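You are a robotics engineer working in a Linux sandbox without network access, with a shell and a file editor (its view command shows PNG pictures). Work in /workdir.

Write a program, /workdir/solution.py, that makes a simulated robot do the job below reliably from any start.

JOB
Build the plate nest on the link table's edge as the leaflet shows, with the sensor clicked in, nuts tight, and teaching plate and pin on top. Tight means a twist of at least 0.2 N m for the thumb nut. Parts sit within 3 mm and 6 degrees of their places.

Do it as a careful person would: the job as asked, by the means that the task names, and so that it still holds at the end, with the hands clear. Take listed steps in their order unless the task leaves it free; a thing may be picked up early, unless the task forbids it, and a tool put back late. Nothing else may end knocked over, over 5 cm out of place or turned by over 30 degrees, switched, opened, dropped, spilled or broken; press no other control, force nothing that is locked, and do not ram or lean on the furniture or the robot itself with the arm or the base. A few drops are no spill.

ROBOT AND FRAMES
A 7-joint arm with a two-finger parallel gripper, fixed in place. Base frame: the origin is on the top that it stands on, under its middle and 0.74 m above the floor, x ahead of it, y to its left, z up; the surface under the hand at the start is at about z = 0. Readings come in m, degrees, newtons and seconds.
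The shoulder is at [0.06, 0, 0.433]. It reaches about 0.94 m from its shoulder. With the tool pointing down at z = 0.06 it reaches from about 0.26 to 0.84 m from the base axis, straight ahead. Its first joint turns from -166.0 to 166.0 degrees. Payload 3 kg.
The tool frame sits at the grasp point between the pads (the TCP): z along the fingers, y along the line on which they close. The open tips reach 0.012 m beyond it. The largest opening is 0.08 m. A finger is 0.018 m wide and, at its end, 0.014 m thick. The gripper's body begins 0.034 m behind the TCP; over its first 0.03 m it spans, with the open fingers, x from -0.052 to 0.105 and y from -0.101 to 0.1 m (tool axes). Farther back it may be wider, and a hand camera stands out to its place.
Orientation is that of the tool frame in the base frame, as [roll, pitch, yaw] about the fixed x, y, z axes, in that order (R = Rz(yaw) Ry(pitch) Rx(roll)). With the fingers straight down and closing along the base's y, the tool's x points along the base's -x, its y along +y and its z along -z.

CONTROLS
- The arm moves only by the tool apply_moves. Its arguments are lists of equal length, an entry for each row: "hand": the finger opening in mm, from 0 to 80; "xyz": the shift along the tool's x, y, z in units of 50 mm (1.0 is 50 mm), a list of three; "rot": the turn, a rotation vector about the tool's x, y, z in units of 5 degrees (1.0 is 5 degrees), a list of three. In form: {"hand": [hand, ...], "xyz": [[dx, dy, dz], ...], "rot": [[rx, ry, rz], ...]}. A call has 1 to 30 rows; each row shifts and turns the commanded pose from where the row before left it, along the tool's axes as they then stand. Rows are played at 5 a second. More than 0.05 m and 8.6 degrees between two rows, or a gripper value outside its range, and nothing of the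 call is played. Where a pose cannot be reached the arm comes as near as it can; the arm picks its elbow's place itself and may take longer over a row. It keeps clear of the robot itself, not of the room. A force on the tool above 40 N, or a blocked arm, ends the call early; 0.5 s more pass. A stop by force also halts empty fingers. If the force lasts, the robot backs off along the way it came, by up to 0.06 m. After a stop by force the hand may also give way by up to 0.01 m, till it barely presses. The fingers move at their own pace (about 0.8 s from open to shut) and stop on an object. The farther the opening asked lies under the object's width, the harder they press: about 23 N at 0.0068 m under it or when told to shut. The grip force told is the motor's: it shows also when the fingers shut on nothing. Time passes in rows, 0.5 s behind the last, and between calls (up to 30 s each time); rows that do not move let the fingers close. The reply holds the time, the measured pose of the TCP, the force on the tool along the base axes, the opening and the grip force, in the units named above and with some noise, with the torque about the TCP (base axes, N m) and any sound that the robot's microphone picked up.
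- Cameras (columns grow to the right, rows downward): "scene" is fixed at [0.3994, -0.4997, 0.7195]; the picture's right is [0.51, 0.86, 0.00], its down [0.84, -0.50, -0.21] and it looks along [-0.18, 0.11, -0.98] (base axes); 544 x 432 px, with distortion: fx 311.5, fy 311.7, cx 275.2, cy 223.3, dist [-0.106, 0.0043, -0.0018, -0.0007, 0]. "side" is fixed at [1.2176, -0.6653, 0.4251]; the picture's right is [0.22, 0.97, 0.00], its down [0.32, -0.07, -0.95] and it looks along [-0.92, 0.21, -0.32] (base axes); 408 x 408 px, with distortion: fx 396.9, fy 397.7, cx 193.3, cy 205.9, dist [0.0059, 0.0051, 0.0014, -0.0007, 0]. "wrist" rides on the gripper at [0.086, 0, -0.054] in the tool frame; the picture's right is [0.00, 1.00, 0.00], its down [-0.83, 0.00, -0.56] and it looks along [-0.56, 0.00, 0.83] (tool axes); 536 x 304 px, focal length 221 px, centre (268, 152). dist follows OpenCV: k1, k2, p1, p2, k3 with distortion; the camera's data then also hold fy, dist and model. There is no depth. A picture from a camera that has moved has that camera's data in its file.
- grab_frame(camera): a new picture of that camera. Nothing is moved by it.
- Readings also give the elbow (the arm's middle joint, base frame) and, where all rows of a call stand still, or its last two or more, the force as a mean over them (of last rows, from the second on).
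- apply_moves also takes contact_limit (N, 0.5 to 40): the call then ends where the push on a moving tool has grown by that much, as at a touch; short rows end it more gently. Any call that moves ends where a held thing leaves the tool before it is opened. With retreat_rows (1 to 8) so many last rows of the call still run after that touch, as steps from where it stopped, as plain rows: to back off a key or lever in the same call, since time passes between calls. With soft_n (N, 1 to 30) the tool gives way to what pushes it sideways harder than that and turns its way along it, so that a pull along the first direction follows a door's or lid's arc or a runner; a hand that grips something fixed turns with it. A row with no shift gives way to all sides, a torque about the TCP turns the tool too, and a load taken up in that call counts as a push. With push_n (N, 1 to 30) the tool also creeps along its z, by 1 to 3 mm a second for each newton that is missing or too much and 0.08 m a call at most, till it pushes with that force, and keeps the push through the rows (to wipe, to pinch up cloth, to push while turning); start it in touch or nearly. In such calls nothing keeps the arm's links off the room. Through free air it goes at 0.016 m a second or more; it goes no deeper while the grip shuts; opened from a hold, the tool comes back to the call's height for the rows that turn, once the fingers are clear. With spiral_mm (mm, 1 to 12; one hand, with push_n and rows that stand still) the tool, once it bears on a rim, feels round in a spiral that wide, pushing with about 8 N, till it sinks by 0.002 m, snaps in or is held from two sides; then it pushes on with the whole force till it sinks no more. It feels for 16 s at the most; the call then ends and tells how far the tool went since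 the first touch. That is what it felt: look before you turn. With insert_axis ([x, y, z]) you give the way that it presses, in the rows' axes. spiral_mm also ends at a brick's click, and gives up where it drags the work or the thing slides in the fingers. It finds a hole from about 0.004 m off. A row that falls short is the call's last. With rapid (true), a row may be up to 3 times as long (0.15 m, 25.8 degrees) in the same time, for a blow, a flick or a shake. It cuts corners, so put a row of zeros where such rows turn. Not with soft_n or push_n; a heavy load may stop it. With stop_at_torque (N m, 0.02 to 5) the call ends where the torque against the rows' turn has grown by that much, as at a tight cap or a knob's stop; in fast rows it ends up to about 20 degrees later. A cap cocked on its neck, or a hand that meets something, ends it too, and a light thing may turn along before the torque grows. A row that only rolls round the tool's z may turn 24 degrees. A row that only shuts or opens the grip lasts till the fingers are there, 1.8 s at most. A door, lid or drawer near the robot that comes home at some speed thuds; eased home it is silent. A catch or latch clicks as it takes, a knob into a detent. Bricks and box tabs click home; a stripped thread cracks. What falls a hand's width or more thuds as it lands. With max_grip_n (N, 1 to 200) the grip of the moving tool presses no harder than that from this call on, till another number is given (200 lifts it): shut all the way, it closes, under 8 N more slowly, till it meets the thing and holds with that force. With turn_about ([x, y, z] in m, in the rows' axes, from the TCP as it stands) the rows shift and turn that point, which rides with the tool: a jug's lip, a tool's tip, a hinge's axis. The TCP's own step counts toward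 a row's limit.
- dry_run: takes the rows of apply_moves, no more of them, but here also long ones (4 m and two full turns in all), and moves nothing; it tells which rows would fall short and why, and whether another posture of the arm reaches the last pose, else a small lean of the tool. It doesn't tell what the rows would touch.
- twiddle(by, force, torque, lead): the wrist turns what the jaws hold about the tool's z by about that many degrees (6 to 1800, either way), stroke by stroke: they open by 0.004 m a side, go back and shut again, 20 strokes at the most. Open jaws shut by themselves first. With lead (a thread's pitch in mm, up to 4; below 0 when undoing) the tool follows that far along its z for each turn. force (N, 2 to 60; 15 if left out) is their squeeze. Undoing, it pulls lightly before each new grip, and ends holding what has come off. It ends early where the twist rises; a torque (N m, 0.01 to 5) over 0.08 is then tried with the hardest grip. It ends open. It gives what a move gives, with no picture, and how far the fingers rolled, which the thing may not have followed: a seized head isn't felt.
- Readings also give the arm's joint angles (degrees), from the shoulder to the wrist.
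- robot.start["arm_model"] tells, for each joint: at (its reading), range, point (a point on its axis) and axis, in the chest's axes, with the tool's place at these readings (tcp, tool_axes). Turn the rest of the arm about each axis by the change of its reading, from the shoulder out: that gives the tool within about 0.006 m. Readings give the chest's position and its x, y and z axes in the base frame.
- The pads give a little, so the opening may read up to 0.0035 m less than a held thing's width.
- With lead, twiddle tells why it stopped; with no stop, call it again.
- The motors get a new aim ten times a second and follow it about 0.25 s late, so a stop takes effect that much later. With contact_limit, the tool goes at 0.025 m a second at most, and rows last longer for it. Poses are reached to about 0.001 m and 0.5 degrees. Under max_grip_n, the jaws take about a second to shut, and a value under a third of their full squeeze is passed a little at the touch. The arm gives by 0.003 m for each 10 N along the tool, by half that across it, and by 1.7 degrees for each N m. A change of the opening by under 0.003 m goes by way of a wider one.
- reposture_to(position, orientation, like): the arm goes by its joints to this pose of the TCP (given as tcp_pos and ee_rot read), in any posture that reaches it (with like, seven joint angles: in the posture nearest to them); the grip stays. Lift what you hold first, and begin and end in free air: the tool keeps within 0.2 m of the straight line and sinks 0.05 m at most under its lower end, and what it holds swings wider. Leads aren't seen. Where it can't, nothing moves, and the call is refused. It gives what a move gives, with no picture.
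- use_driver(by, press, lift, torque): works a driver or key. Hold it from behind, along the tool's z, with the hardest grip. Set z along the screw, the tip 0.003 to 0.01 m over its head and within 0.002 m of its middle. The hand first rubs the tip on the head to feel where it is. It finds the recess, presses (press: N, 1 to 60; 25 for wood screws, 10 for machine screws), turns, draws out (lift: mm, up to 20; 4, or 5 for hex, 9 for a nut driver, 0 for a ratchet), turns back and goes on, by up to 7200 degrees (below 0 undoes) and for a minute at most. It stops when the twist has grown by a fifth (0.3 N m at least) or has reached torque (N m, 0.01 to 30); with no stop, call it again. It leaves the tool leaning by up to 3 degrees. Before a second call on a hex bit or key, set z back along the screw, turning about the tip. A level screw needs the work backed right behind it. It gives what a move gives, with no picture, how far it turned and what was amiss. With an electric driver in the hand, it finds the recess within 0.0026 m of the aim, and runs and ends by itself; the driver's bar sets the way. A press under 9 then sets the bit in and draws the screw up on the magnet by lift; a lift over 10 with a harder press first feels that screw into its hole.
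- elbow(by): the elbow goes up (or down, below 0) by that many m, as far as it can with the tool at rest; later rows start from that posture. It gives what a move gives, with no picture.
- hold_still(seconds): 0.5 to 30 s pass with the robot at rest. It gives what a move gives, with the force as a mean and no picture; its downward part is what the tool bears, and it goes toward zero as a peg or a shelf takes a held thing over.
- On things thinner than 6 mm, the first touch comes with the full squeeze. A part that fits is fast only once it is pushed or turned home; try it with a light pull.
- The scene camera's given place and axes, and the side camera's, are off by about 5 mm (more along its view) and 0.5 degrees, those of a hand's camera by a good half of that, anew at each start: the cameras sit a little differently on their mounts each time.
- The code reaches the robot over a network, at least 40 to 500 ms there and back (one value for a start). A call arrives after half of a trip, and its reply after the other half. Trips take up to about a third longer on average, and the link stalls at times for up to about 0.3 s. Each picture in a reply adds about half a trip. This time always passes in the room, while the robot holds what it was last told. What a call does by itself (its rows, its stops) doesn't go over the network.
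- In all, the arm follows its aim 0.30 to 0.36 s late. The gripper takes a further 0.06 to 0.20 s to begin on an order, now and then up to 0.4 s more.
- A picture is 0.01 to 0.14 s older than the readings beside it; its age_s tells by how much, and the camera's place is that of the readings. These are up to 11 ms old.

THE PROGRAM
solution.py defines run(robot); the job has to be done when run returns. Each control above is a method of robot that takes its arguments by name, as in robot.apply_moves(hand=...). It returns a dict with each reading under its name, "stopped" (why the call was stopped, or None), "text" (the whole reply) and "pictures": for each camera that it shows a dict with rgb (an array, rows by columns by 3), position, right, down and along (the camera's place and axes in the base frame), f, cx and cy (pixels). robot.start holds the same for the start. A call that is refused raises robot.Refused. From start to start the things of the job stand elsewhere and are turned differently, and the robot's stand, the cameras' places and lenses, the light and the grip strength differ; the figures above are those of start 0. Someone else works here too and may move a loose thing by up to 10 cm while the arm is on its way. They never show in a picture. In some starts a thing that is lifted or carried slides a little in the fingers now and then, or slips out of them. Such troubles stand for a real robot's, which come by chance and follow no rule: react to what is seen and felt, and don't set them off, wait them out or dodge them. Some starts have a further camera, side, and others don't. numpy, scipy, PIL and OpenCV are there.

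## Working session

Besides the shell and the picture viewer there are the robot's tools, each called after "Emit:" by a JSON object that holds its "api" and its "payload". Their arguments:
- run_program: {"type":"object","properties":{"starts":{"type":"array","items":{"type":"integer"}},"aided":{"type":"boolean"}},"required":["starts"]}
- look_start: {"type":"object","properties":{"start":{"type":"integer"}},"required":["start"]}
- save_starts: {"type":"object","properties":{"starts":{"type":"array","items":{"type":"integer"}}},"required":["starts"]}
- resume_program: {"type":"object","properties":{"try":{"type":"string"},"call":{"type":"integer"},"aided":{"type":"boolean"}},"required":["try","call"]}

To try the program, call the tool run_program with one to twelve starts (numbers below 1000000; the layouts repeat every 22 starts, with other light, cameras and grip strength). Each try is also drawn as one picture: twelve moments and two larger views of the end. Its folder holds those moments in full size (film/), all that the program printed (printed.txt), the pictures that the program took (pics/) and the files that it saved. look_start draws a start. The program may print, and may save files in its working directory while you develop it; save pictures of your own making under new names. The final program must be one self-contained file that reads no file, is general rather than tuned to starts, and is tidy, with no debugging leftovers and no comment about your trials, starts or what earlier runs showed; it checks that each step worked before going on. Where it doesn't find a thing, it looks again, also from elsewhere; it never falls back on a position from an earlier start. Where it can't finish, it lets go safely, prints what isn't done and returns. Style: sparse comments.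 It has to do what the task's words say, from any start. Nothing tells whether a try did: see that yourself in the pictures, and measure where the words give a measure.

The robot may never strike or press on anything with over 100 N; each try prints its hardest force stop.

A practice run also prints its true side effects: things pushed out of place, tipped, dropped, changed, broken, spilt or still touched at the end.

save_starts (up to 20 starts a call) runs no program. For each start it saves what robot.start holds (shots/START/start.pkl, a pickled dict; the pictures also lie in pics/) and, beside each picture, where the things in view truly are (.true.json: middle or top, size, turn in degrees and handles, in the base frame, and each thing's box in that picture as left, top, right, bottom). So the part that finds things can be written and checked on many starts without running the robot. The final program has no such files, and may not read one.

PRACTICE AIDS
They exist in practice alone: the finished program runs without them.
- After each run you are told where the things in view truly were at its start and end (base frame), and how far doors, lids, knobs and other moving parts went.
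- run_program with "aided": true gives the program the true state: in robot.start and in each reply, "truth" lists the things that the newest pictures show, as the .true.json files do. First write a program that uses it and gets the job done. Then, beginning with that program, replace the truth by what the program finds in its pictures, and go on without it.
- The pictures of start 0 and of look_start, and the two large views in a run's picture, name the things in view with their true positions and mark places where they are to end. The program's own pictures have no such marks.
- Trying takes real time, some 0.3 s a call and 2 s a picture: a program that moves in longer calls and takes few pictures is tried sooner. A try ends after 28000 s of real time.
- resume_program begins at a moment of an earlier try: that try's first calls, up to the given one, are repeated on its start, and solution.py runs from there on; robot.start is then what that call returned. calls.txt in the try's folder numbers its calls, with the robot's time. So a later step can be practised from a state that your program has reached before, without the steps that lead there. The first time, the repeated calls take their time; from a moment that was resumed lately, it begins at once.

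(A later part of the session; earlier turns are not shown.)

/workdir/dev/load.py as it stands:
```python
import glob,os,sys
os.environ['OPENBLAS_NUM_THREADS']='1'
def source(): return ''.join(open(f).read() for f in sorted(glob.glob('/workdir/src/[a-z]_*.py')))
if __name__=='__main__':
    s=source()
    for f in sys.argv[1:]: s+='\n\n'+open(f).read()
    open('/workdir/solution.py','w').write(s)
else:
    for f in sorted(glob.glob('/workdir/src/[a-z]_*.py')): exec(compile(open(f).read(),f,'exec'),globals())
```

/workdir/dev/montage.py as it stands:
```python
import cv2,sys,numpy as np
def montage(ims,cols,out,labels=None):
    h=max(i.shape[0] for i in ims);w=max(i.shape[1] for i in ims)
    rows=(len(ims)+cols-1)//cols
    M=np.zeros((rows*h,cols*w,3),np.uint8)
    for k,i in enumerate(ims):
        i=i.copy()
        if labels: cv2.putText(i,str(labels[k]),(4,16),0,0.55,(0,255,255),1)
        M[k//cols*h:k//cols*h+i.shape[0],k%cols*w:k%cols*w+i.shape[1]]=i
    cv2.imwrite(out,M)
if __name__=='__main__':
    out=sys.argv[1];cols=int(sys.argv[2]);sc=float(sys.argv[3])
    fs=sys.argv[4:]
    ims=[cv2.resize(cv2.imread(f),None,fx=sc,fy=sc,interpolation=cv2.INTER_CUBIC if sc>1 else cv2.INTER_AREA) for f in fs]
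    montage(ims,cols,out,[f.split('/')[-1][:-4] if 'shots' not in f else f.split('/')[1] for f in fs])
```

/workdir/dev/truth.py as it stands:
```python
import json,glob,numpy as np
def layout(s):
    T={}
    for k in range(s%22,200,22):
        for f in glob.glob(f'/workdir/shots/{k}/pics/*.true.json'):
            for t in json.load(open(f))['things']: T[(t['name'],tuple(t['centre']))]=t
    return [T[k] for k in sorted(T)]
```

```bash
cd /workdir && cat src/d_view.py src/b_parts.py
```

```text
# ---------------------------------------------------------------- pictures

HUES = ('red', 0, 17), ('orange', -41, 23), ('yellow', -84, 20), ('blue', 125, 35)


def greenish(logs):
    green = logs[..., 1] - (logs[..., 0] + logs[..., 2]) / 2
    return (green > 0.08) & (green < 0.33) & (np.abs(logs[..., 0] - logs[..., 2]) < 0.6) & (logs[..., 1] > 4.1)


def sample(image, pixels, method=cv2.INTER_LINEAR):
    pixels = pixels.astype(np.float32)
    return cv2.remap(image, pixels.reshape(-1, pixels.shape[-2], 2), None, method, borderMode=cv2.BORDER_REPLICATE)


class Lens:
    """What the wrist pictures share: how the camera truly sits, and the colour of the table in them."""

    def __init__(self):
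        self.mount = np.zeros(6)
        self.table, self.share = np.log([120.0, 132.0, 114.0]), 0.02

    def camera(self, tool):
        return tool @ CAMERA @ twist(self.mount)

    def balanced(self, logs):
        table = greenish(logs)
        if table.mean() > self.share:
            self.table, self.share = np.median(logs[table], 0), table.mean()
        logs = logs - self.table.astype(np.float32)
        table &= np.ptp(logs, axis=2) < 0.05
        return logs - (np.float32(np.median(logs[table])) if table.mean() > 0.03 else 0)


class Sight:
    """What a camera sees from one place, with the fingers in the way."""

    def __init__(self, picture, pose, tool, gap):
        self.focal, self.centre = picture['f'], np.array([picture['cx'], picture['cy']]) - 0.5
        self.matrix = np.array([[self.focal, 0, self.centre[0]], [0, self.focal, self.centre[1]], [0, 0, 1]])
        self.size = np.array(picture['rgb'].shape[1::-1])
        self.tool, self.fingers = tool, finger_shape(round(gap))
        self.place(pose)

    def place(self, pose):
        self.pose, self.eye, self.inverse = pose, pose[:3, 3], inverse(pose)
        self.finger_row = self.project(apply(self.tool, self.fingers.corners))[:, 1].min() - 4

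    def project(self, points):
        x, y, z = self.inverse[:3, :3] @ np.reshape(points, (-1, 3)).T + self.inverse[:3, 3:]
        pixels = np.stack([x, y], 1) * (self.focal / np.maximum(z, 1e-3))[:, None] + self.centre
        return pixels.reshape(np.shape(points)[:-1] + (2,))

    def frames(self, pixels, margin=3):
        x, y = (self.size - 1) / 2
        return (np.abs(pixels[..., 0] - x) < x - margin) & (np.abs(pixels[..., 1] - y) < y - margin)

    def covers(self, centre, radius):
        local, slope = apply(self.inverse, centre), self.size / 2 / self.focal
        return np.all((np.abs(local[:2]) - slope * local[2]) / np.hypot(1, slope) < radius)

    def on_plane(self, pixels, height):
        rays = (np.reshape(pixels, (-1, 2)) - self.centre) / self.focal @ self.pose[:3, :2].T + self.pose[:3, 2]
        return self.eye + rays * (height - self.eye[2]) / np.minimum(rays[:, 2:], -1e-3)

    def shows(self, points, others):
        """Which points lie in the picture with neither a finger nor another thing before them."""
        pixels = self.project(points)
        shown = self.frames(pixels)
        blockers = [(t.bulk, t.pose, 0.3 * MM) for t in others]
        if (pixels[shown, 1] > self.finger_row).any():
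            blockers.append((self.fingers, self.tool, -0.7 * MM))
        for shape, pose, slack in blockers:
            if shown.any():
                to_local = inverse(pose)
                shown[shown] = ~shape.hides(apply(to_local, self.eye), apply(to_local, points[shown]), slack)
        return shown

    def blockers(self, centre, radius, things):
        """The things that come near the line of sight to a ball."""
        ray = centre - self.eye
        centres = np.reshape([t.centre for t in things], (-1, 3)) - self.eye
        gaps = np.linalg.norm(np.clip(centres @ ray / (ray @ ray), 0, 1)[:, None] * ray - centres, axis=1)
        line = self.eye + np.linspace(0, 1, 30)[:, None] * ray
        return [t for t, gap in zip(things, gaps) if gap < radius + t.shape.radius
                and t.bulk.depth(apply(inverse(t.pose), line)).min() < radius + 8 * MM]

    def outline(self, shape, pose, others, most=600):
        """The shape's edge samples that show: points, their normals in the picture and their lengths in pixels."""
        index, stride = shape.seen_edges(apply(inverse(pose), self.eye), most)
        index = index[self.shows(apply(pose, shape.point[index]), others)]
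        points = apply(pose, shape.point[index])
        step = 1e4 * (self.project(points + 1e-4 * shape.tangent[index] @ pose[:3, :3].T) - self.project(points))
        return points, unit(step)[:, ::-1] * (1, -1), np.linalg.norm(step, axis=1) * shape.length[index] * stride

    def mask(self, things, grow=2):
        """The pixels that the fingers and these things cover."""
        mask = np.zeros(self.size[::-1], np.uint8)
        t = np.linspace(0, 1, 9)[:, None, None, None]
        for shape, pose in [(self.fingers, self.tool)] + [(thing.bulk, thing.pose) for thing in things]:
            for solid in shape.solids:
                corners = apply(pose, solid.reshape(-1, 3))
                if len(corners) <= 8:
                    corners = (t * corners[:, None] + (1 - t) * corners).reshape(-1, 3)
                corners = corners[apply(self.inverse, corners)[:, 2] > 0.02]
                if len(corners) > 2:
                    cv2.fillConvexPoly(mask, cv2.convexHull(np.round(self.project(corners)).astype(np.int32)), 1)
        return cv2.dilate(mask, cv2.getStructuringElement(cv2.MORPH_ELLIPSE, (2 * grow + 1,) * 2)) > 0


class View(Sight):
    """A picture with its colours sorted and its edges marked."""

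    def __init__(self, picture, lens, tool, gap, fixed=False):
        super().__init__(picture, lens.camera(tool), tool, gap)
        rgb = picture['rgb'].astype(np.float32)
        if fixed:
            self.place(frame(picture['position'], np.c_[picture['right'], picture['down'], picture['along']]))
        if 'dist' in picture:
            rgb = cv2.undistort(rgb, self.matrix, np.array(picture['dist']))
        self.image = cv2.GaussianBlur(rgb, (0, 0), 0.6)
        self.colours = self._classify(lens.balanced(np.log(self.image + 6)))
        small = np.ones((int(21 * MM * self.focal / self.eye[2]) | 1,) * 2, np.uint8)
        not_table = cv2.GaussianBlur(1 - self.colours['table'], (0, 0), 0.7)
        self.colours['speck'] = cv2.morphologyEx(not_table, cv2.MORPH_TOPHAT, small)
        self.edges = {0: self._thin_edges()}

    @staticmethod
    def _classify(logs):
        red, blue, bright = logs[..., 0] - logs[..., 1], logs[..., 2] - logs[..., 1], logs.max(2)
        strength, hue = np.hypot(red - 0.13, blue - 0.1), np.degrees(np.arctan2(blue - 0.1, red - 0.13))
        table = ramp(np.hypot(red, blue), 0.11, 0.06)
        grey = ramp(strength, 0.22, 0.14) * (1 - table)
        colours = {name: ramp(strength, 0.2, 0.3) * ramp(np.abs(hue - middle), width + 3, width - 3)
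                   for name, middle, width in HUES}
        dull = ramp(strength, 0.3, 0.22)
        colours.update(table=table, white=grey * ramp(bright, 0.0, 0.2),
                       black=np.maximum(grey * ramp(bright, 0.1, -0.15), dull * ramp(bright, -0.55, -0.85)))
        ground = cv2.medianBlur(np.clip(128 + 60 * logs, 0, 255).astype(np.uint8), 31)
        odd = np.abs(logs - (ground - np.float32(128)) / 60).max(2)
        colours['steel'] = ramp(odd, 0.06, 0.16) * dull
        glint = cv2.morphologyEx(logs.mean(2), cv2.MORPH_TOPHAT, np.ones((5, 5), np.uint8))
        colours['glint'] = cv2.dilate(ramp(glint, 0.06, 0.2) * dull, np.ones((5, 5), np.uint8))
        return colours

    def _thin_edges(self):
        gx, gy = (cv2.Sobel(self.image, cv2.CV_32F, *order, scale=0.125) for order in ((1, 0), (0, 1)))
        xx, yy, xy = (gx * gx).sum(2), (gy * gy).sum(2), (gx * gy).sum(2)
        power = xx + yy + 1e-3
        self.faint = 2 * np.sqrt(np.percentile(power, 30)) + 0.012 * (self.image.mean(2) + 30)
        across = np.arctan2(2 * xy, xx - yy) / 2
        step = 1.6 * np.dstack([np.cos(across), np.sin(across)])
        pixels = np.dstack(np.meshgrid(*map(np.arange, self.size)))
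        beside = np.maximum(sample(power, pixels + step), sample(power, pixels - step))
        weight = ramp(power / beside, 0.7, 1.3) / (power + 2 * self.faint ** 2)
        return np.dstack([(xx - yy) * weight, 2 * xy * weight]).astype(np.float32)

    def edge_map(self, blur):
        """Strength and doubled angle of the picture's edges."""
        if blur not in self.edges:
            self.edges[blur] = cv2.GaussianBlur(self.edges[0], (0, 0), blur) * np.float32(np.hypot(1, blur))
        return self.edges[blur]

    def offsets(self, pixels, normals, spread):
        """How far along each normal the likeliest edge lies, and how much it counts."""
        steps = np.arange(-int(10 * spread) - 4, int(10 * spread) + 5) * 0.25
        line = pixels[:, None] + steps[:, None] * normals[:, None]
        sideways = normals[:, None, ::-1] * (1, -1)
        profile = sum(sample(self.image, line + k * sideways, cv2.INTER_CUBIC) for k in (-1, 0, 1)) / 3
        slope = np.linalg.norm(profile[:, 4:] - profile[:, :-4], axis=2)
        before, slope, after, steps = slope[:, :-2], slope[:, 1:-1], slope[:, 2:], steps[3:-3]
        faint = sample(self.faint, pixels[None])[0][:, None]
        worth = (slope >= before) * (slope > after) * (slope > faint) * slope / (slope + 3 * faint)
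        best = np.arange(len(pixels)), np.argmax(worth * np.exp(-0.5 * (steps / (1.5 * spread)) ** 2), axis=1)
        bend = np.minimum(before[best] - 2 * slope[best] + after[best], -1e-6)
        offsets = steps[best[1]] + 0.25 * np.clip(0.5 * (before[best] - after[best]) / bend, -1, 1)
        return offsets, worth[best] / (1 + (offsets / (0.8 * spread)) ** 2) ** 2


# ---------------------------------------------------------------- fitting shapes to pictures

def leeway_of(*values):
    return np.array(values) * np.repeat([MM, DEG], 3)


LYING = leeway_of(20, 20, 0.01, 0.01, 0.01, 30)
LEANING = leeway_of(20, 20, 20, 30, 30, 30)
MOUNT = leeway_of(3, 3, 3, 0.3, 0.3, 0.3)


def mirrors_table(thing, pose):
    return thing.colour == 'steel' and not upright(pose) and pose[2, 3] < 12 * MM


def silhouette(thing, poses, moves, views, others):
    """Like sweep, for steel on the table: it has few edges, but shows as a speck in the green."""
    shared, own, stray = np.zeros((3, len(poses), len(moves)))
    shape, step = thing.shape, 1.5 * MM
    centre, radius = apply(poses[0], shape.centre), shape.radius + 5 * MM
    for view in (view for view in views if view.covers(centre, radius)):
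        ray = centre - view.eye
        side = unit(np.cross(ray, view.pose[:3, 1]))
        sheet = centre + disc(radius, step) @ [side, np.cross(unit(ray), side), ray]
        sheet = sheet[view.shows(sheet, view.blockers(centre, radius, others))]
        if len(sheet):
            rays = [apply(inverse(pose), np.vstack([view.eye, 2 * sheet - view.eye])) for pose in poses]
            inner, outer = (np.float32([shape.hides(r[0], r[1:], slack * MM) for r in rays]) for slack in (0.7, -5))
            pixels = view.project(sheet + moves[:, None])
            weights = view.frames(pixels) * view.focal * step ** 2 / (4 * MM * np.linalg.norm(ray))
            specks = (sample(view.colours['speck'], pixels) * weights).T
            shared, own, stray = shared + inner @ specks, own + inner @ weights.T, stray + (outer - inner) @ specks
    return shared / (own + stray + 10) - 0.25, shared / (own + 10), own


def sweep(thing, poses, moves, views, others, blur=0, most=90):
    """Edge and colour agreement, and the pixels of edge behind it, for each pose shifted by each move."""
    if mirrors_table(thing, poses[0]):
        return silhouette(thing, poses, moves, views, others)
    edge, length, colour, area = np.zeros((4, len(poses), len(moves)))
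    centres = np.array([apply(pose, thing.shape.centre) for pose in poses])
    radius = thing.shape.radius + np.linalg.norm(centres - centres.mean(0), axis=1).max()
    for view in views:
        if not view.covers(centres.mean(0), radius):
            continue
        depth = max(apply(view.inverse, centres.mean(0))[2], 0.05)
        near = view.blockers(centres.mean(0), radius, others)
        edges = view.edge_map(round(2 * blur * view.focal / depth) / 2)
        for i, pose in enumerate(poses):
            points, normals, lengths = view.outline(thing.shape, pose, near, most)
            if len(points):
                pixels = view.project(points + moves[:, None])
                doubled = np.c_[normals[:, 0] ** 2 - normals[:, 1] ** 2, 2 * normals[:, 0] * normals[:, 1]]
                weights = view.frames(pixels) * lengths
                edge[i] += np.sum(np.sum(sample(edges, pixels) * doubled, 2) * weights, 1)
                length[i] += weights.sum(1)
                spots = apply(pose, thing.spots)
                spots = spots[view.shows(spots, near)]
                if len(spots):
                    pixels = view.project(spots + moves[:, None])
                    weights = view.frames(pixels) / depth
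                    colour[i] += np.sum(sample(view.colours[thing.colour], pixels) * weights, 1)
                    area[i] += weights.sum(1)
    return edge / (length + 25), colour / (area + 10), length


def judge(thing, pose, views, others):
    return [float(x[0, 0]) for x in sweep(thing, [pose], np.zeros((1, 3)), views, others, most=600)]


def equations(view, shape, pose, pivot, others, spread):
    """Normal equations for a twist of the shape in the pivot's frame, followed by a twist of the camera."""
    points, normals, lengths = view.outline(shape, pose, others)
    if len(points) < 4:
        return np.zeros((12, 12)), np.zeros(12)
    offsets, weights = view.offsets(view.project(points), normals, spread)
    local = apply(view.inverse, points)
    slope = np.c_[normals, -np.sum(normals * local[:, :2], 1) / local[:, 2]] * view.focal / local[:, 2:]
    turned = slope @ (inverse(pivot) @ view.pose)[:3, :3].T
    J = np.c_[turned, np.cross(apply(inverse(pivot), points), turned), -slope, -np.cross(local, slope)]
    weights = weights * np.minimum(lengths, 5) / 3
    return J.T @ (J * weights[:, None]), J.T @ (weights * offsets)


def refine(shape, pose, views, others, leeway, pivot, spread):
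    """Pulls a pose onto the edges in the pictures; leeway is how far it may shift and turn in the pivot's frame."""
    change, start, centre = np.zeros(6), inverse(pivot) @ pose, apply(pose, shape.centre)
    views = [(view, view.blockers(centre, shape.radius, others)) for view in views if view.covers(centre, shape.radius)]
    for spread in np.geomspace(spread, 0.7, 5).tolist() + [0.7]:
        H, g = np.diag(leeway ** -2.0), -change / leeway ** 2
        for view, near in views:
            matrix, vector = equations(view, shape, pose, pivot @ shift(*change[:3]), near, spread)
            H, g = H + matrix[:6, :6], g + vector[:6]
        change = change + np.linalg.solve(H, g)
        pose = pivot @ twist(change) @ start
    return pose


def calibrate(lens, thing, views, others, spread):
    """Fits the camera's seat together with the place of a thing that was seen from several sides."""
    weights = np.r_[LYING, MOUNT] ** -2.0
    for spread in np.geomspace(spread, 0.7, 24):
        H, g, pivot = np.diag(weights), -weights * np.r_[np.zeros(6), lens.mount], shift(*thing.centre)
        for view in views:
            matrix, vector = equations(view, thing.shape, thing.pose, pivot, others, spread)
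            H, g = H + matrix, g + vector
        change = np.linalg.solve(H, g)
        thing.pose = pivot @ twist(change[:6]) @ inverse(pivot) @ thing.pose
        lens.mount = lens.mount + change[6:]
        for view in views:
            view.place(lens.camera(view.tool))


# ---------------------------------------------------------------- the kit and its surroundings

SIDES = (-1, 1)
CORNERS = ((-1, 1), (1, 1), (1, -1), (-1, -1))
STUD_X, GUIDE_X, GUIDE_Y = 30.0, 61.4, 40.25
LINK_Z, BRACKET_Z, DECK_Z, THREAD_Z, STUD_Z = 44.9, 51.8, 79.8, 85.9, 92.0


def stud_holes(z):
    return [ring(8.6, z)] + [ring(3.45, z, i * STUD_X, 0, 16) for i in SIDES]


def link_shape():
    solids = [box(-123, 123, -26, 103.6, 32.5, LINK_Z), box(-56, 56, -30.6, 26, LINK_Z, BRACKET_Z),
              box(-56, 56, -30.6, -26, 24.4, LINK_Z)]
    for i in SIDES:
        solids += [rod(2.9, BRACKET_Z, STUD_Z, i * STUD_X, 0, 16), box(i * 93.5, i * 116.5, -40, -16, 0, 3),
                   box(i * 93.5, i * 116.5, -16, 94, 0, 32.5)]
    marks = [ring(8.4, BRACKET_Z), ring(7, LINK_Z, -70, 72.1)]
    marks += [ring(4.15, LINK_Z, i * 105.2, y, 12) for i in SIDES for y in (0.1, 80.5)]
    return Shape(solids, marks, 3.0)


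def deck_shape():
    wing = [(35.9, -24.9), (48, -53.4), (71, -53.4), (75, -49.4), (75, 49.4), (71, 53.4), (48, 53.4), (35.9, 24.9)]
    solids = [box(-35.9, 35.9, -24.9, 24.9, 0, 10)] + [prism([(i * x, y) for x, y in wing], 0, 10) for i in SIDES]
    return Shape(solids, stud_holes(10) + [square(6.3, 10, i * GUIDE_X, j * GUIDE_Y) for i, j in CORNERS], 3.0)


def guide_shape():
    wall = [(10.9, 32.4), (10.9, 42.6), (6.8, 42.6), (3.1, 38.1), (3.1, 32.4)]
    mitre = [(u, u, z) for u, z in wall]
    return Shape([box(-5.9, 5.9, -5.9, 5.9, 0, 12), box(-10.9, 10.9, -10.9, 10.9, 12, 32.4),
                  loft([(u, -10.9, z) for u, z in wall], mitre), loft([(-10.9, u, z) for u, z in wall], mitre)],
                 spacing=2.0)


def wedge(half, side):
    return loft(*[[(x, y, z) for y, z in side] for x in (-half, half)])


LINK = link_shape()
LEAFLET = Shape([wedge(210, [(-96, 0), (57, 265), (60, 263), (-92, 0)])], spacing=12.0)
HOLDER = Shape([box(-100, 100, -50, 50, 0, 18.6)], [square(6.6, 18.6, x, -27.5) for x in (-75, -25, 25, 75)], 4.0)
LEAFLET_BULK = Shape([wedge(211, [(-98, 0), (56, 267), (62, 264), (-90, 0)]), box(-211, 211, -96, 99, 0, 4),
                      wedge(130, [(-94, 0), (52, 255), (58, 255), (98, 0)])])
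STAND = Shape([box(-202, 152, -128, 218, 72, 101), rod(110, 0, 72), rod(40, 101, 900, -150, 170, 12),
               box(-95, 132, -95, 95, 101, 118), box(-90, 60, -68, 68, 118, 200), rod(70, 118, 330, 60, 0, 12)])
SHAPES = {
    'sensor': Shape([rod(7.8, 0, 34.7)], [ring(4.8, 35.3)], 2.0),
    'spacer': Shape([box(-43, 43, -21.8, 21.8, 0, 18)], stud_holes(18), 2.5),
    'deck': deck_shape(),
    'nut': Shape([rod(12.4, 3.5, 16.7), rod(8, 0, 3.5)], [ring(3.1, z, sides=16) for z in (0, 16.7)], 2.0),
    'guide': guide_shape(),
    'plate': Shape([box(-63.9, 63.9, -42.6, 42.6, 0, 7.2), rod(14, 7.2, 29.7)], [ring(5.1, 29.7)], 3.0),
    'pin': Shape([rod(4.85, 0, 18.8), rod(7.9, 18.8, 37.5), cone(7.9, 37.5, 0.8, 49.4)], spacing=2.0),
}


def finger_solids(side, gap):
    def section(y0, y1, x, z):
        return [(-x, side * (gap / 2 + y0), z), (x, side * (gap / 2 + y0), z),
                (x, side * (gap / 2 + y1), z), (-x, side * (gap / 2 + y1), z)]
    return [loft(section(0, 14, 9, 11.7), section(0, 14, 9, -6)),
            loft(section(7, 14.5, 9, -6), section(15, 26, 10.5, -23)),
            loft(section(9, 26, 10.5, -23), section(9, 26, 10.5, -36))]


@functools.cache
def finger_shape(gap):
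    return Shape(finger_solids(-1, gap) + finger_solids(1, gap))


def hand_shape():
    def section(x, y, z):
        return [(-x, -y, z), (x, -y, z), (x, y, z), (-x, y, z)]
    camera = [(71, -66), (95, -50), (110, -71), (86, -87)]
    return Shape([loft(section(18, 98, -34), section(23, 103, -46)),
                  loft(section(23, 103, -46), section(32, 104, -120)),
                  box(-53, -20, -18, 18, -80, -43), loft(*[[(x, y, z) for x, z in camera] for y in (-14, 14)]),
                  box(28, 80, -6, 6, -100, -70), box(-45, 45, -94, 94, -152, -112), rod(48, -300, -112, sides=12)])


HAND = hand_shape()


def grounded(shape, pose):
    """The pose shifted so that the shape touches z = 0 with its middle over the origin."""
    return shift(*-apply(pose, shape.centre)[:2], -apply(pose, shape.corners)[:, 2].min()) @ pose


class Thing:
    """Something in the scene. Its fold is the number of alike turns about its z; 0 if it is round."""

    def __init__(self, name, shape, colour, fold=1, tumbles=(), bulk=None):
        self.name, self.shape, self.colour, self.fold = name, shape, colour, fold
        self.kind = name.split()[-1]
        self.rests = [np.eye(4)] + [grounded(shape, turn(*np.radians(t))) for t in tumbles]
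        self.bulk, self.berth = bulk or shape, 0.0
        self.skin = self.bulk.skin(np.clip(shape.radius / 22, 4 * MM, 15 * MM))
        spots = thinned(shape.skin(shape.radius / 6)[len(shape.corners):], 60)
        self.spots = shape.centre + 0.9 * (spots - shape.centre)
        self.pose = self.grip = self.width = None
        self.seated = False

    def __repr__(self):
        return self.name

    @property
    def centre(self):
        return apply(self.pose, self.shape.centre)

    def at(self, pose):
        twin = copy.copy(self)
        twin.pose = pose
        return twin

    def levelled(self, pose):
        """The nearest pose in which it could rest on a flat top."""
        ups = [rest[2, :3] for rest in self.rests] + [unit(pose[2, :3] * (1, 1, 0))] * (not self.fold)
        up = pose[:3, :3] @ max(ups, key=pose[2, :3].dot)
        tilt = unit(np.cross(up, UP)) * np.arccos(np.clip(up[2], -1, 1))
        return about(apply(pose, self.shape.centre), turn(*tilt)) @ pose

    def slant(self, pose):
        return angle_between(pose, self.levelled(pose))

    def standing(self, pose):
        return upright(pose) and self.slant(pose) < 0.5 * DEG

    def sides(self, pose):
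        """The poses in which it rests on a side, the nearest first."""
        sides = [rest for rest in self.rests if abs(rest[2, 2]) < 0.5]
        return sorted(sides, key=lambda side: -side[2, :3] @ pose[2, :3])

    def lookalikes(self, pose):
        """Other ways round in which it would fill much the same space."""
        turns = [turn(x=i * np.pi) @ turn(z=j * np.pi / 2) for i in range(2) for j in range(4 if self.fold else 1)]
        poses = [pose @ about(self.shape.centre, motion) for motion in turns[1:] if self.fold < 2]
        return [pose for pose in poses if self.slant(pose) < 56 * DEG]


def kit():
    side, over = (0, 90, 0), (180, 0, 0)
    sides = (side, (0, -90, 0), (90, 0, 0), (-90, 0, 0), over)
    table = [('sensor', 'orange', 0, (side, over)), ('spacer', 'blue', 2, (side, (90, 0, 0))), ('deck', 'white', 2, ()),
             ('first nut', 'yellow', 0, (side, over)), ('second nut', 'yellow', 0, (side, over)),
             ('red guide', 'red', 1, sides), ('first black guide', 'black', 1, sides),
             ('second black guide', 'black', 1, sides), ('third black guide', 'black', 1, sides),
             ('plate', 'yellow', 2, ()), ('pin', 'steel', 0, (side,))]
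    return [Thing(name, SHAPES[name.split()[-1]], *rest) for name, *rest in table]
```

```bash
cd /workdir && grep -n "pin\|TROUBLE\|STOP.*left" runs/038_start161/notes.txt | head -60; cat dev/off.py dev/show.py
```

```text
21:[21] pin e0.37 c0.64 px281 at [591.9 -35.6   0. ] up1.00
22:[21] OUT pin 1.7 (False, (0, -3, 0), 0.0) None
23:[25] hover pin e0.14 c0.91 px52 at [591.3 -36.1   0. ] up1.00 1 [-0.5 -0.6  0. ]
24:[27] at pin e0.23 c0.91 px60 at [591.2 -36.1  -0. ] up1.00 [-0.1  0.  -0. ] arm [ 1.1 -0.   0.5]
26:[29] STOP apply_moves stopped in row 5: the held thing left the tool; the commanded pose is now the measured one
27:[29] TROUBLE the held thing left the tool
28:[33] pin e0.41 c0.70 px76 at [595.2 -37.5   7.9] up0.00
29:[35] pin e0.45 c0.82 px220 at [594.5 -37.4   7.9] up0.00
30:[37] pin e0.48 c0.86 px364 at [594.  -37.    7.9] up0.00
31:[37] OUT pin 8.3 (True, (20, 0, 0), 0.0) None
32:[41] hover pin e-0.16 c0.09 px180 at [603.7 -32.8   7.9] up0.00 1 [9.6 4.2 0. ]
33:[41] TROUBLE the pin is not where it was
34:[41] pin e0.16 c0.23 px223 at [549.5 -47.2  44.9] up1.00
35:[44] pin e0.16 c0.43 px54 at [744.2 -30.2   0. ] up1.00
36:[46] pin None
37:[48] pin None
38:[50] pin e0.25 c0.56 px474 at [595.4 -36.8   7.9] up0.00
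39:[52] pin e0.32 c0.65 px510 at [595.2 -36.6   7.9] up0.00
40:[52] OUT pin 8.2 (True, (20, 0, 0), 0.0) None
41:[56] hover pin e-0.15 c0.10 px177 at [602.  -33.6   7.9] up0.00 1 [6.8 3.  0. ]
42:[56] TROUBLE the pin is not where it was
43:[56] pin e0.22 c0.33 px208 at [550.4 -47.9  44.9] up1.00
44:[59] pin e0.14 c0.47 px116 at [768.7 -33.1  -0. ] up1.00
45:[61] pin None
46:[64] pin None
47:[67] pin None
48:[69] pin e0.14 c0.22 px115 at [ 319.  -162.5    0. ] up1.00
49:[71] pin None
50:[73] pin None
51:[76] pin None
52:[78] pin None
53:[80] pin None
54:[83] pin e0.20 c0.67 px43 at [ 216.6 -273.9    0. ] up1.00
55:[86] pin e0.15 c0.53 px112 at [ 216.6 -273.8   -0. ] up1.00
56:[88] pin None
57:[93] pin None
58:[95] pin None
59:[97] pin None
60:[100] pin None
61:[103] pin e0.18 c0.51 px500 at [562.9 -73.9  44.9] up1.00
62:[105] pin e0.18 c0.51 px500 at [562.9 -73.9  44.9] up1.00
63:[107] pin e0.22 c0.51 px400 at [562.9 -73.8  44.9] up1.00
64:[107] OUT pin 0.4 (False, (0, 0, 0), 0.0) None
65:[110] hover pin e0.23 c0.59 px115 at [559.3 -67.1  44.9] up1.00 1 [-3.6  6.7 -0. ]
66:[110] OUT pin 0.5 (False, (0, 0, 0), 0.0) None
67:[112] hover pin e0.15 c0.60 px105 at [560.1 -65.2  44.9] up1.00 1 [ 0.8  1.9 -0. ]
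68:[114] at pin e0.06 c0.54 px318 at [560.1 -65.3  44.9] up1.00 [-0. -0.  0.] arm [-1.  -1.   0.8]
69:[114] TROUBLE the pin is not between the fingers
70:[116] pin e0.21 c0.63 px81 at [ 600.7 -107.5   51.8] up1.00
71:[119] pin e0.28 c0.58 px31 at [ 620.  -209.9   17.9] up-0.00
72:[121] pin e0.15 c0.86 px127 at [ 607.8 -218.8   10. ] up1.00
73:[123] pin None
74:[125] pin e0.29 c0.61 px247 at [594.5 -37.7   7.9] up0.00
75:[127] pin e0.38 c0.73 px393 at [594.6 -37.2   7.9] up0.00
76:[127] OUT pin 8.2 (True, (20, 0, 0), 0.0) None
77:[131] hover pin e-0.15 c0.10 px177 at [603.4 -34.2   7.9] up0.00 1 [8.7 3.  0. ]
78:[131] TROUBLE the pin is not where it was
79:[131] pin e0.23 c0.83 px44 at [597.3 -58.3  -0. ] up1.00
80:[134] pin e0.27 c0.86 px58 at [ 590.6 -248.8   17.9] up-0.00
81:[136] pin e0.15 c0.77 px164 at [ 610.  -217.3   10. ] up1.00
from data import *
import load,time
def note(*a): print('   ',*a)
def twist_of(a,b,part): return ((apply(a,part.shape.centre)-apply(b,part.shape.centre))/MM).round(1).tolist()
load.note=note;load.twist_of=twist_of
class Fake:
    Refused=Exception
    def __init__(s,start): s.start=start
def builder(run,call):
    L=pickle.load(open(f'/workdir/runs/{run}/log.pkl','rb'))
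    b=Builder(Fake(L['start']));b.scene=state_of(run,call);b.named={p.name:p for p in b.scene.parts}
    b.tight={p for p in b.scene.parts if p.kind=='nut' and p.seated}
    for n in('drag','slide','take','set_down','push','nip'): f=lambda *a,n=n:print('    DO',n);f.__name__=n;setattr(b,n,f)
    return b
def stuck(run,call,name,calls):
    b=builder(run,call);p=b.named[name];f=f'/tmp/pose_{run}_{call}.npy'
    if not os.path.exists(f):
        p.pose=None;V=[view_of(run,c) for c in calls]
        np.save(f,next(x for x in b.scene.fits(p,V,True,V[-1].on_plane(V[-1].centre,0)[0]) if x.likely and b.scene.room_for(p,x.pose)).pose)
    p.pose=np.load(f);return b,p
CASES=[('021_start21',52,'sensor',(49,51)),('021_start8',753,'pin',(750,752)),('021_start19',99,'spacer',(96,98)),('021_start8',37,'sensor',(34,36))]
from data import *
from montage import montage
import sys
run=sys.argv[2];L,P=logged(run);P={i:p for i,p,t,g in P}
calls=[c for a in sys.argv[3:] for lo,hi in [(a.split('-')*2)[:2]] for c in range(int(lo),int(hi)+1) if c in P]
montage([np.ascontiguousarray(P[c]['rgb'][...,::-1]) for c in calls],int(sys.argv[1]),'view/m.png',[str(c) for c in calls])
```

View /workdir/runs/038_start161/film.png

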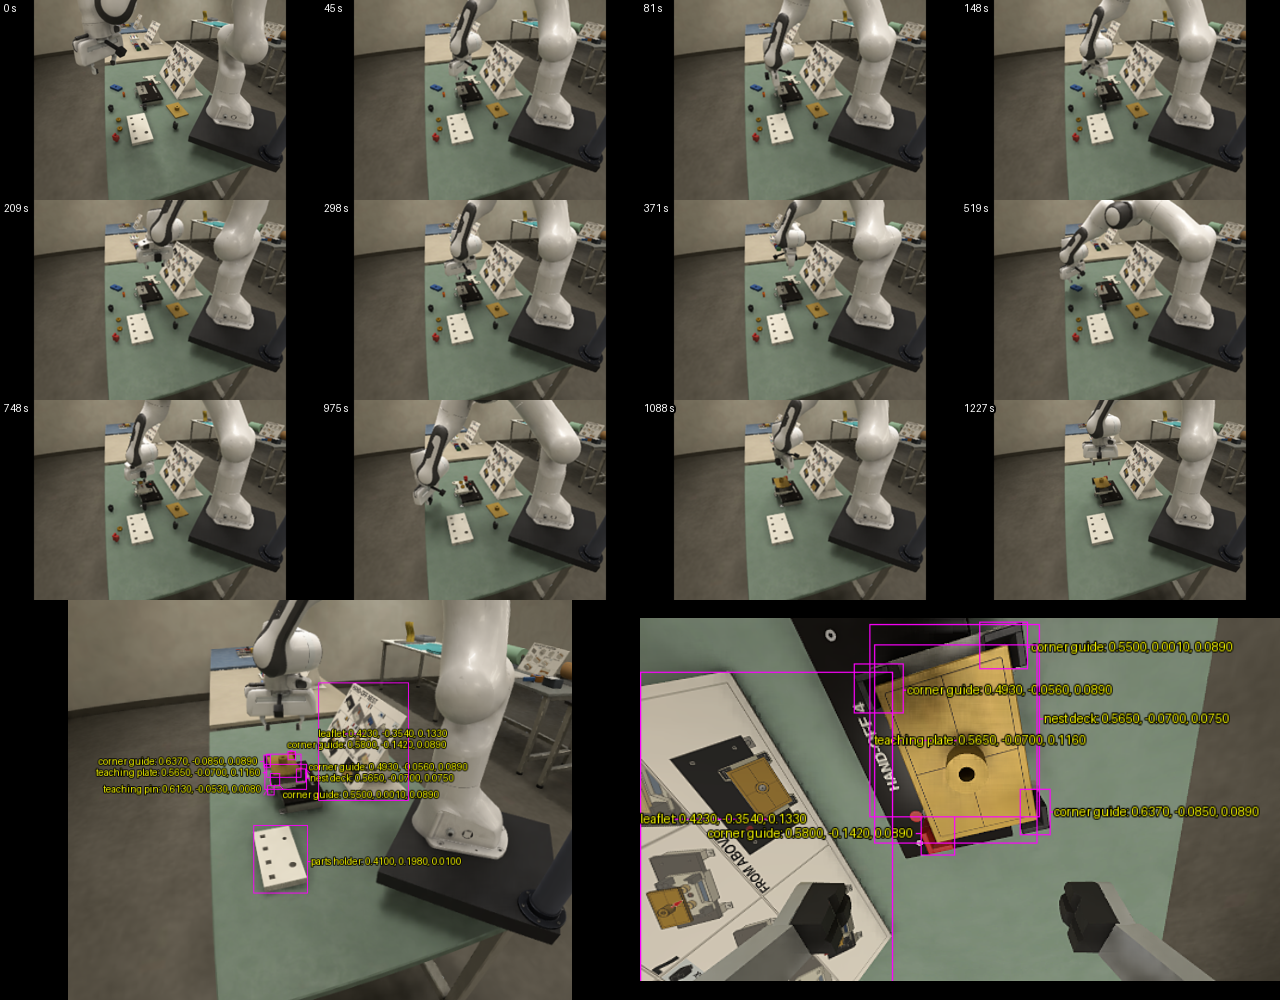

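```bash
cd /workdir && python3 dev/show.py 2 038_start161 33-41 56 131 && cat dev/data.py | head -60; cat dev/t41.py; sed -n 80,140p runs/038_start161/notes.txt | cut -c1-150
```

```text
import pickle,glob,numpy as np
from truth import layout
from load import *
KIND={'corner guide':'guide','height spacer':'spacer','nest deck':'deck','plate sensor':'sensor','teaching pin':'pin','teaching plate':'plate','thumb nut':'nut','parts holder':'holder','leaflet':'leaflet'}
def true_poses(s):
    out=[]
    for t in layout(s):
        if t['name'] not in KIND: print(t);continue
        out.append((KIND[t['name']],shift(t['centre'][0],t['centre'][1],0)@turn(z=t['yaw']*DEG),t))
    return out
def surveys():
    return {int(f.split('start')[1].split('/')[0]):pickle.load(open(f,'rb')) for f in sorted(glob.glob('/workdir/runs/008_start*/log.pkl'))}
def logged(run):
    """[(index, picture, pose, gap)] of a try"""
    L=pickle.load(open(f'/workdir/runs/{run}/log.pkl','rb'));last=L['start'];out=[]
    for i,(n,kw,r,t) in enumerate(L['log']):
        if isinstance(r,str): continue
        if n=='grab_frame': out.append((i+1,r['pictures'][kw['camera']],reading_pose(last),last['finger_gap']/MM))
        elif 'tcp_pos' in r: last=r
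    return L,out
def mount_of(run):
    import re
    m=re.search(r'mount \[(.*?)\] \[(.*?)\]',''.join(open(f).read() for f in glob.glob(f'/workdir/runs/{run}/*.txt')))
    return np.r_[np.array(m[1].split(),float)*MM,np.array(m[2].split(),float)*DEG]
import re
np.set_printoptions(suppress=True,linewidth=200)
_LOG={}
def view_of(run,call):
    """a View of a logged picture, with the run's calibration"""
    if run not in _LOG:
        L,P=logged(run);lens=Lens()
        m=re.search(r'mount \[(.*?)\] \[(.*?)\]',open(f'/workdir/runs/{run}/notes.txt').read())
        if m: lens.mount=np.r_[np.array(m[1].split(),float)*MM,np.array(m[2].split(),float)*DEG]
        for i,p,t,g in P[:6]: View(p,lens,t,g)
        _LOG[run]=({i:(p,t,g) for i,p,t,g in P},lens)
    P,lens=_LOG[run];p,t,g=P[call]
    return View(p,lens,t,g)
def state_of(run,call):
    n=max(k for k in [int(f.split('state')[1][:-4]) for f in glob.glob(f'/workdir/runs/{run}/state*.pkl')] if k<=call)
    st=pickle.load(open(f'/workdir/runs/{run}/state{n}.pkl','rb'));s=Scene()
    for t in [s.link,s.leaflet,s.holder]+s.parts: t.pose,t.grip,t.seated=st['things'][t.name]
    s.table=st['table'];return s
from off import *
from montage import montage
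run='036_start151'
ims=[]
for c,P in ((271,(339,-212,22)),(282,(332,-214,22)),(302,(332,-214,22)),(304,(332,-214,22)),(322,(294.7,-189,22)),(324,(294.7,-189,22))):
    v=view_of(run,c);q=v.project(np.array([P])*MM)[0].astype(int)
    im=(255*(v.image[...,::-1]/255)**0.45).astype(np.uint8)
    im=cv2.copyMakeBorder(im,60,60,60,60,0)[q[1]:q[1]+120,q[0]:q[0]+120]
    ims.append(cv2.resize(im,None,fx=3.5,fy=3.5,interpolation=cv2.INTER_CUBIC))
montage(ims,3,'view/m.png')
[134] pin e0.27 c0.86 px58 at [ 590.6 -248.8   17.9] up-0.00
[136] pin e0.15 c0.77 px164 at [ 610.  -217.3   10. ] up1.00
[138] pin None
[140] pin None
[142] pin None
[145] pin None
[148] pin e0.22 c0.59 px59 at [349.8 207.5  18.6] up1.00
[150] pin e0.15 c0.47 px158 at [351.7 218.5  18.6] up1.00
[152] pin None
[154] pin None
[156] pin None
[158] pin None
[162] pin None
[165] pin None
[167] pin None
[169] pin None
[173] pin None
[177] pin None
[180] PLAN sensor 0.5 ((0, 0, 0), 0.0)
[183] hover sensor e0.59 c0.93 px203 at [672.3  -6.3   0. ] up1.00 1 [-0.3  0.1 -0. ]
[185] at sensor e0.54 c0.97 px549 at [ 6.723e+02 -6.300e+00 -1.000e-01] up1.00 [-0.  -0.  -0.1] arm [-2.7  1.  -1. ]
[186] gap 15.1 38.6
[191] grip  e0.40 [-0.9, -0.1, 0.3, 0.1, -0.5, -0.0] e0.22 [-0.3, -0.1, 1.4, -0.2, 0.2, 0.0] e0.28 [-9.6, 0.1, 4.7, -0.2, 1.5, 0.0]
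[191] base link table e0.56 c0.87 px1622 at [ 5.656e+02 -7.060e+01 -5.000e-01] up1.00 [-0.1  0.1 -0.5]
[193] STOP apply_moves stopped in row 4: it sank and bears again, or is held from two sides; the commanded pose is now the measured one
[193] press [ 0.8 -0.5  0.5] ['snap']
[196] seat sensor e0.58 c0.88 px171 at [565.6 -70.7  45. ] up1.00 [-0.1 -0.   0.1] 0.3 proud e0.26 [-0.2  0.1  2.7]
[196] PLAN spacer 0.7 ((0, 0, 0), 0.0)
[199] hover spacer e0.72 c0.98 px612 at [791.4 -63.5  -0. ] up1.00 1 [-0.1  0.9 -0. ]
[201] at spacer e0.68 c0.99 px1369 at [791.7 -63.6  -0.8] up1.00 [ 0.3 -0.1 -0.8] arm [ 1.6 -3.1  1.2]
[202] gap 43.7 38.5
[206] grip  e0.59 [-0.1, 0.1, -0.3, 0.1, -0.1, 0.1] e0.59 [-0.1, 0.1, -0.3, 0.0, -0.0, 0.1] e0.59 [-0.1, 0.1, -0.4, 0.0, -0.1, 0.1]
[206] base link table e0.67 c0.91 px861 at [565.8 -70.8  -0.9] up1.00 [ 0.1 -0.1 -0.9]
[208] press [-0.3  0.1 -0.3] []
[211] seat spacer e0.59 c0.91 px483 at [565.4 -70.4  51.3] up1.00 [-0.3  0.3 -0.4] 0.7 proud e0.34 [-0.2 -0.6  2.2]
[211] PLAN deck 1.6 ((0, 0, 0), 0.0)
[215] hover deck e0.67 c0.43 px1618 at [ 629.6 -293.2   -0. ] up1.00 1 [ 0.5 -0.1 -0. ]
[217] at deck e0.67 c0.68 px3641 at [ 629.7 -293.4   -0.9] up1.00 [ 0.1 -0.2 -0.9] arm [0.  2.5 1.5]
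[218] gap 49.8 39.0
[222] grip SLID e0.29 [-0.1, 0.1, 0.2, 0.1, -0.2, 0.0] e0.40 [0.6, 0.0, 0.3, -0.0, -0.7, -0.3] e0.72 [1.1, 0.1, -0.0, 0.2, -0.5, 0.2]
[222] base link table e0.79 c0.87 px190 at [565.9 -71.2  -1. ] up1.00 [ 0.2 -0.6 -1. ]
[224] press [-0.5  0.9 -0.1] []
[227] seat deck e0.74 c0.49 px1616 at [564.9 -70.4  69.2] up1.00 [-0.8  0.2 -0.6] 0.4 proud e0.17 [ 0.  -0.2  1.7]
[227] PLAN first nut 0.4 ((0, 0, 0), 0.0)
[230] hover first nut e0.45 c0.97 px213 at [542.1 201.4   0. ] up1.00 1 [-1.5  0.5 -0. ]
[232] at first nut e0.46 c0.99 px555 at [ 5.422e+02  2.015e+02 -2.000e-01] up1.00 [ 0.   0.  -0.2] arm [1.9 1.6 1.8]
[233] gap 26.3 38.5
[237] grip  e0.47 [0.1, 0.2, -0.0, -0.0, -0.1, 0.0] e0.06 [-0.2, -0.2, 1.4, -0.1, -0.0, 0.0] e0.46 [0.0, 0.2, -0.0, -0.1, -0.5, -0.0]
[237] base link table e0.62 c0.89 px1100 at [ 5.656e+02 -7.070e+01  1.000e-01] up1.00 [-0.1 -0.1  0.1]
[239] press [-1.4 -0.7 -0.2] []
[242] seat first nut e0.51 c0.97 px220 at [586.5 -91.9  85.5] up1.00 [-0.4 -0.  -0.4] 0.6 proud e0.51 [-0.6 -0.2 -0.2]
[247] turn 270 left 5.3 -0.01 [0.5 2.  0.6] [-2.9, 4.6, 2.2] 
[252] turn 270 left 4.6 0.02 [-0.1  0.6 -0.1] [-2.8, 3.9, 0.2] 
[257] turn 270 left 3.8 0.02 [ 0.1  0.1 -1.5] [-2.6, 0.7, 0.7] 
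[262] turn 270 left 3.1 0.03 [-0.2 -0.2 -0.6] [2.4, 1.7, 3.3] 
[267] turn 270 left 2.3 0.03 [-0.1  0.1 -1.7] [-3.5, -1.1, 3.2] 
[272] turn 270 left 1.6 0.02 [-0.  -0.1 -2.4] [-2.6, 1.3, 3.0] 
[277] turn 252 left 0.9 0.02 [-0.  -0.5 -2.3] [-1.9, 3.2, -0.1] 
[278] turn 18 left 0.8 0.0 [-0.1 -0.5 -2.3] [-4.2, -0.9, 2.2] 
[283] turn 140 left 0.5 -0.01 [ 0.1  0.1 -3.1] [-1.5, 0.8, -0.7] 
[284] STOP apply_moves stopped in row 27: the torque grew by the amount asked; the commanded pose is now the measured one
```

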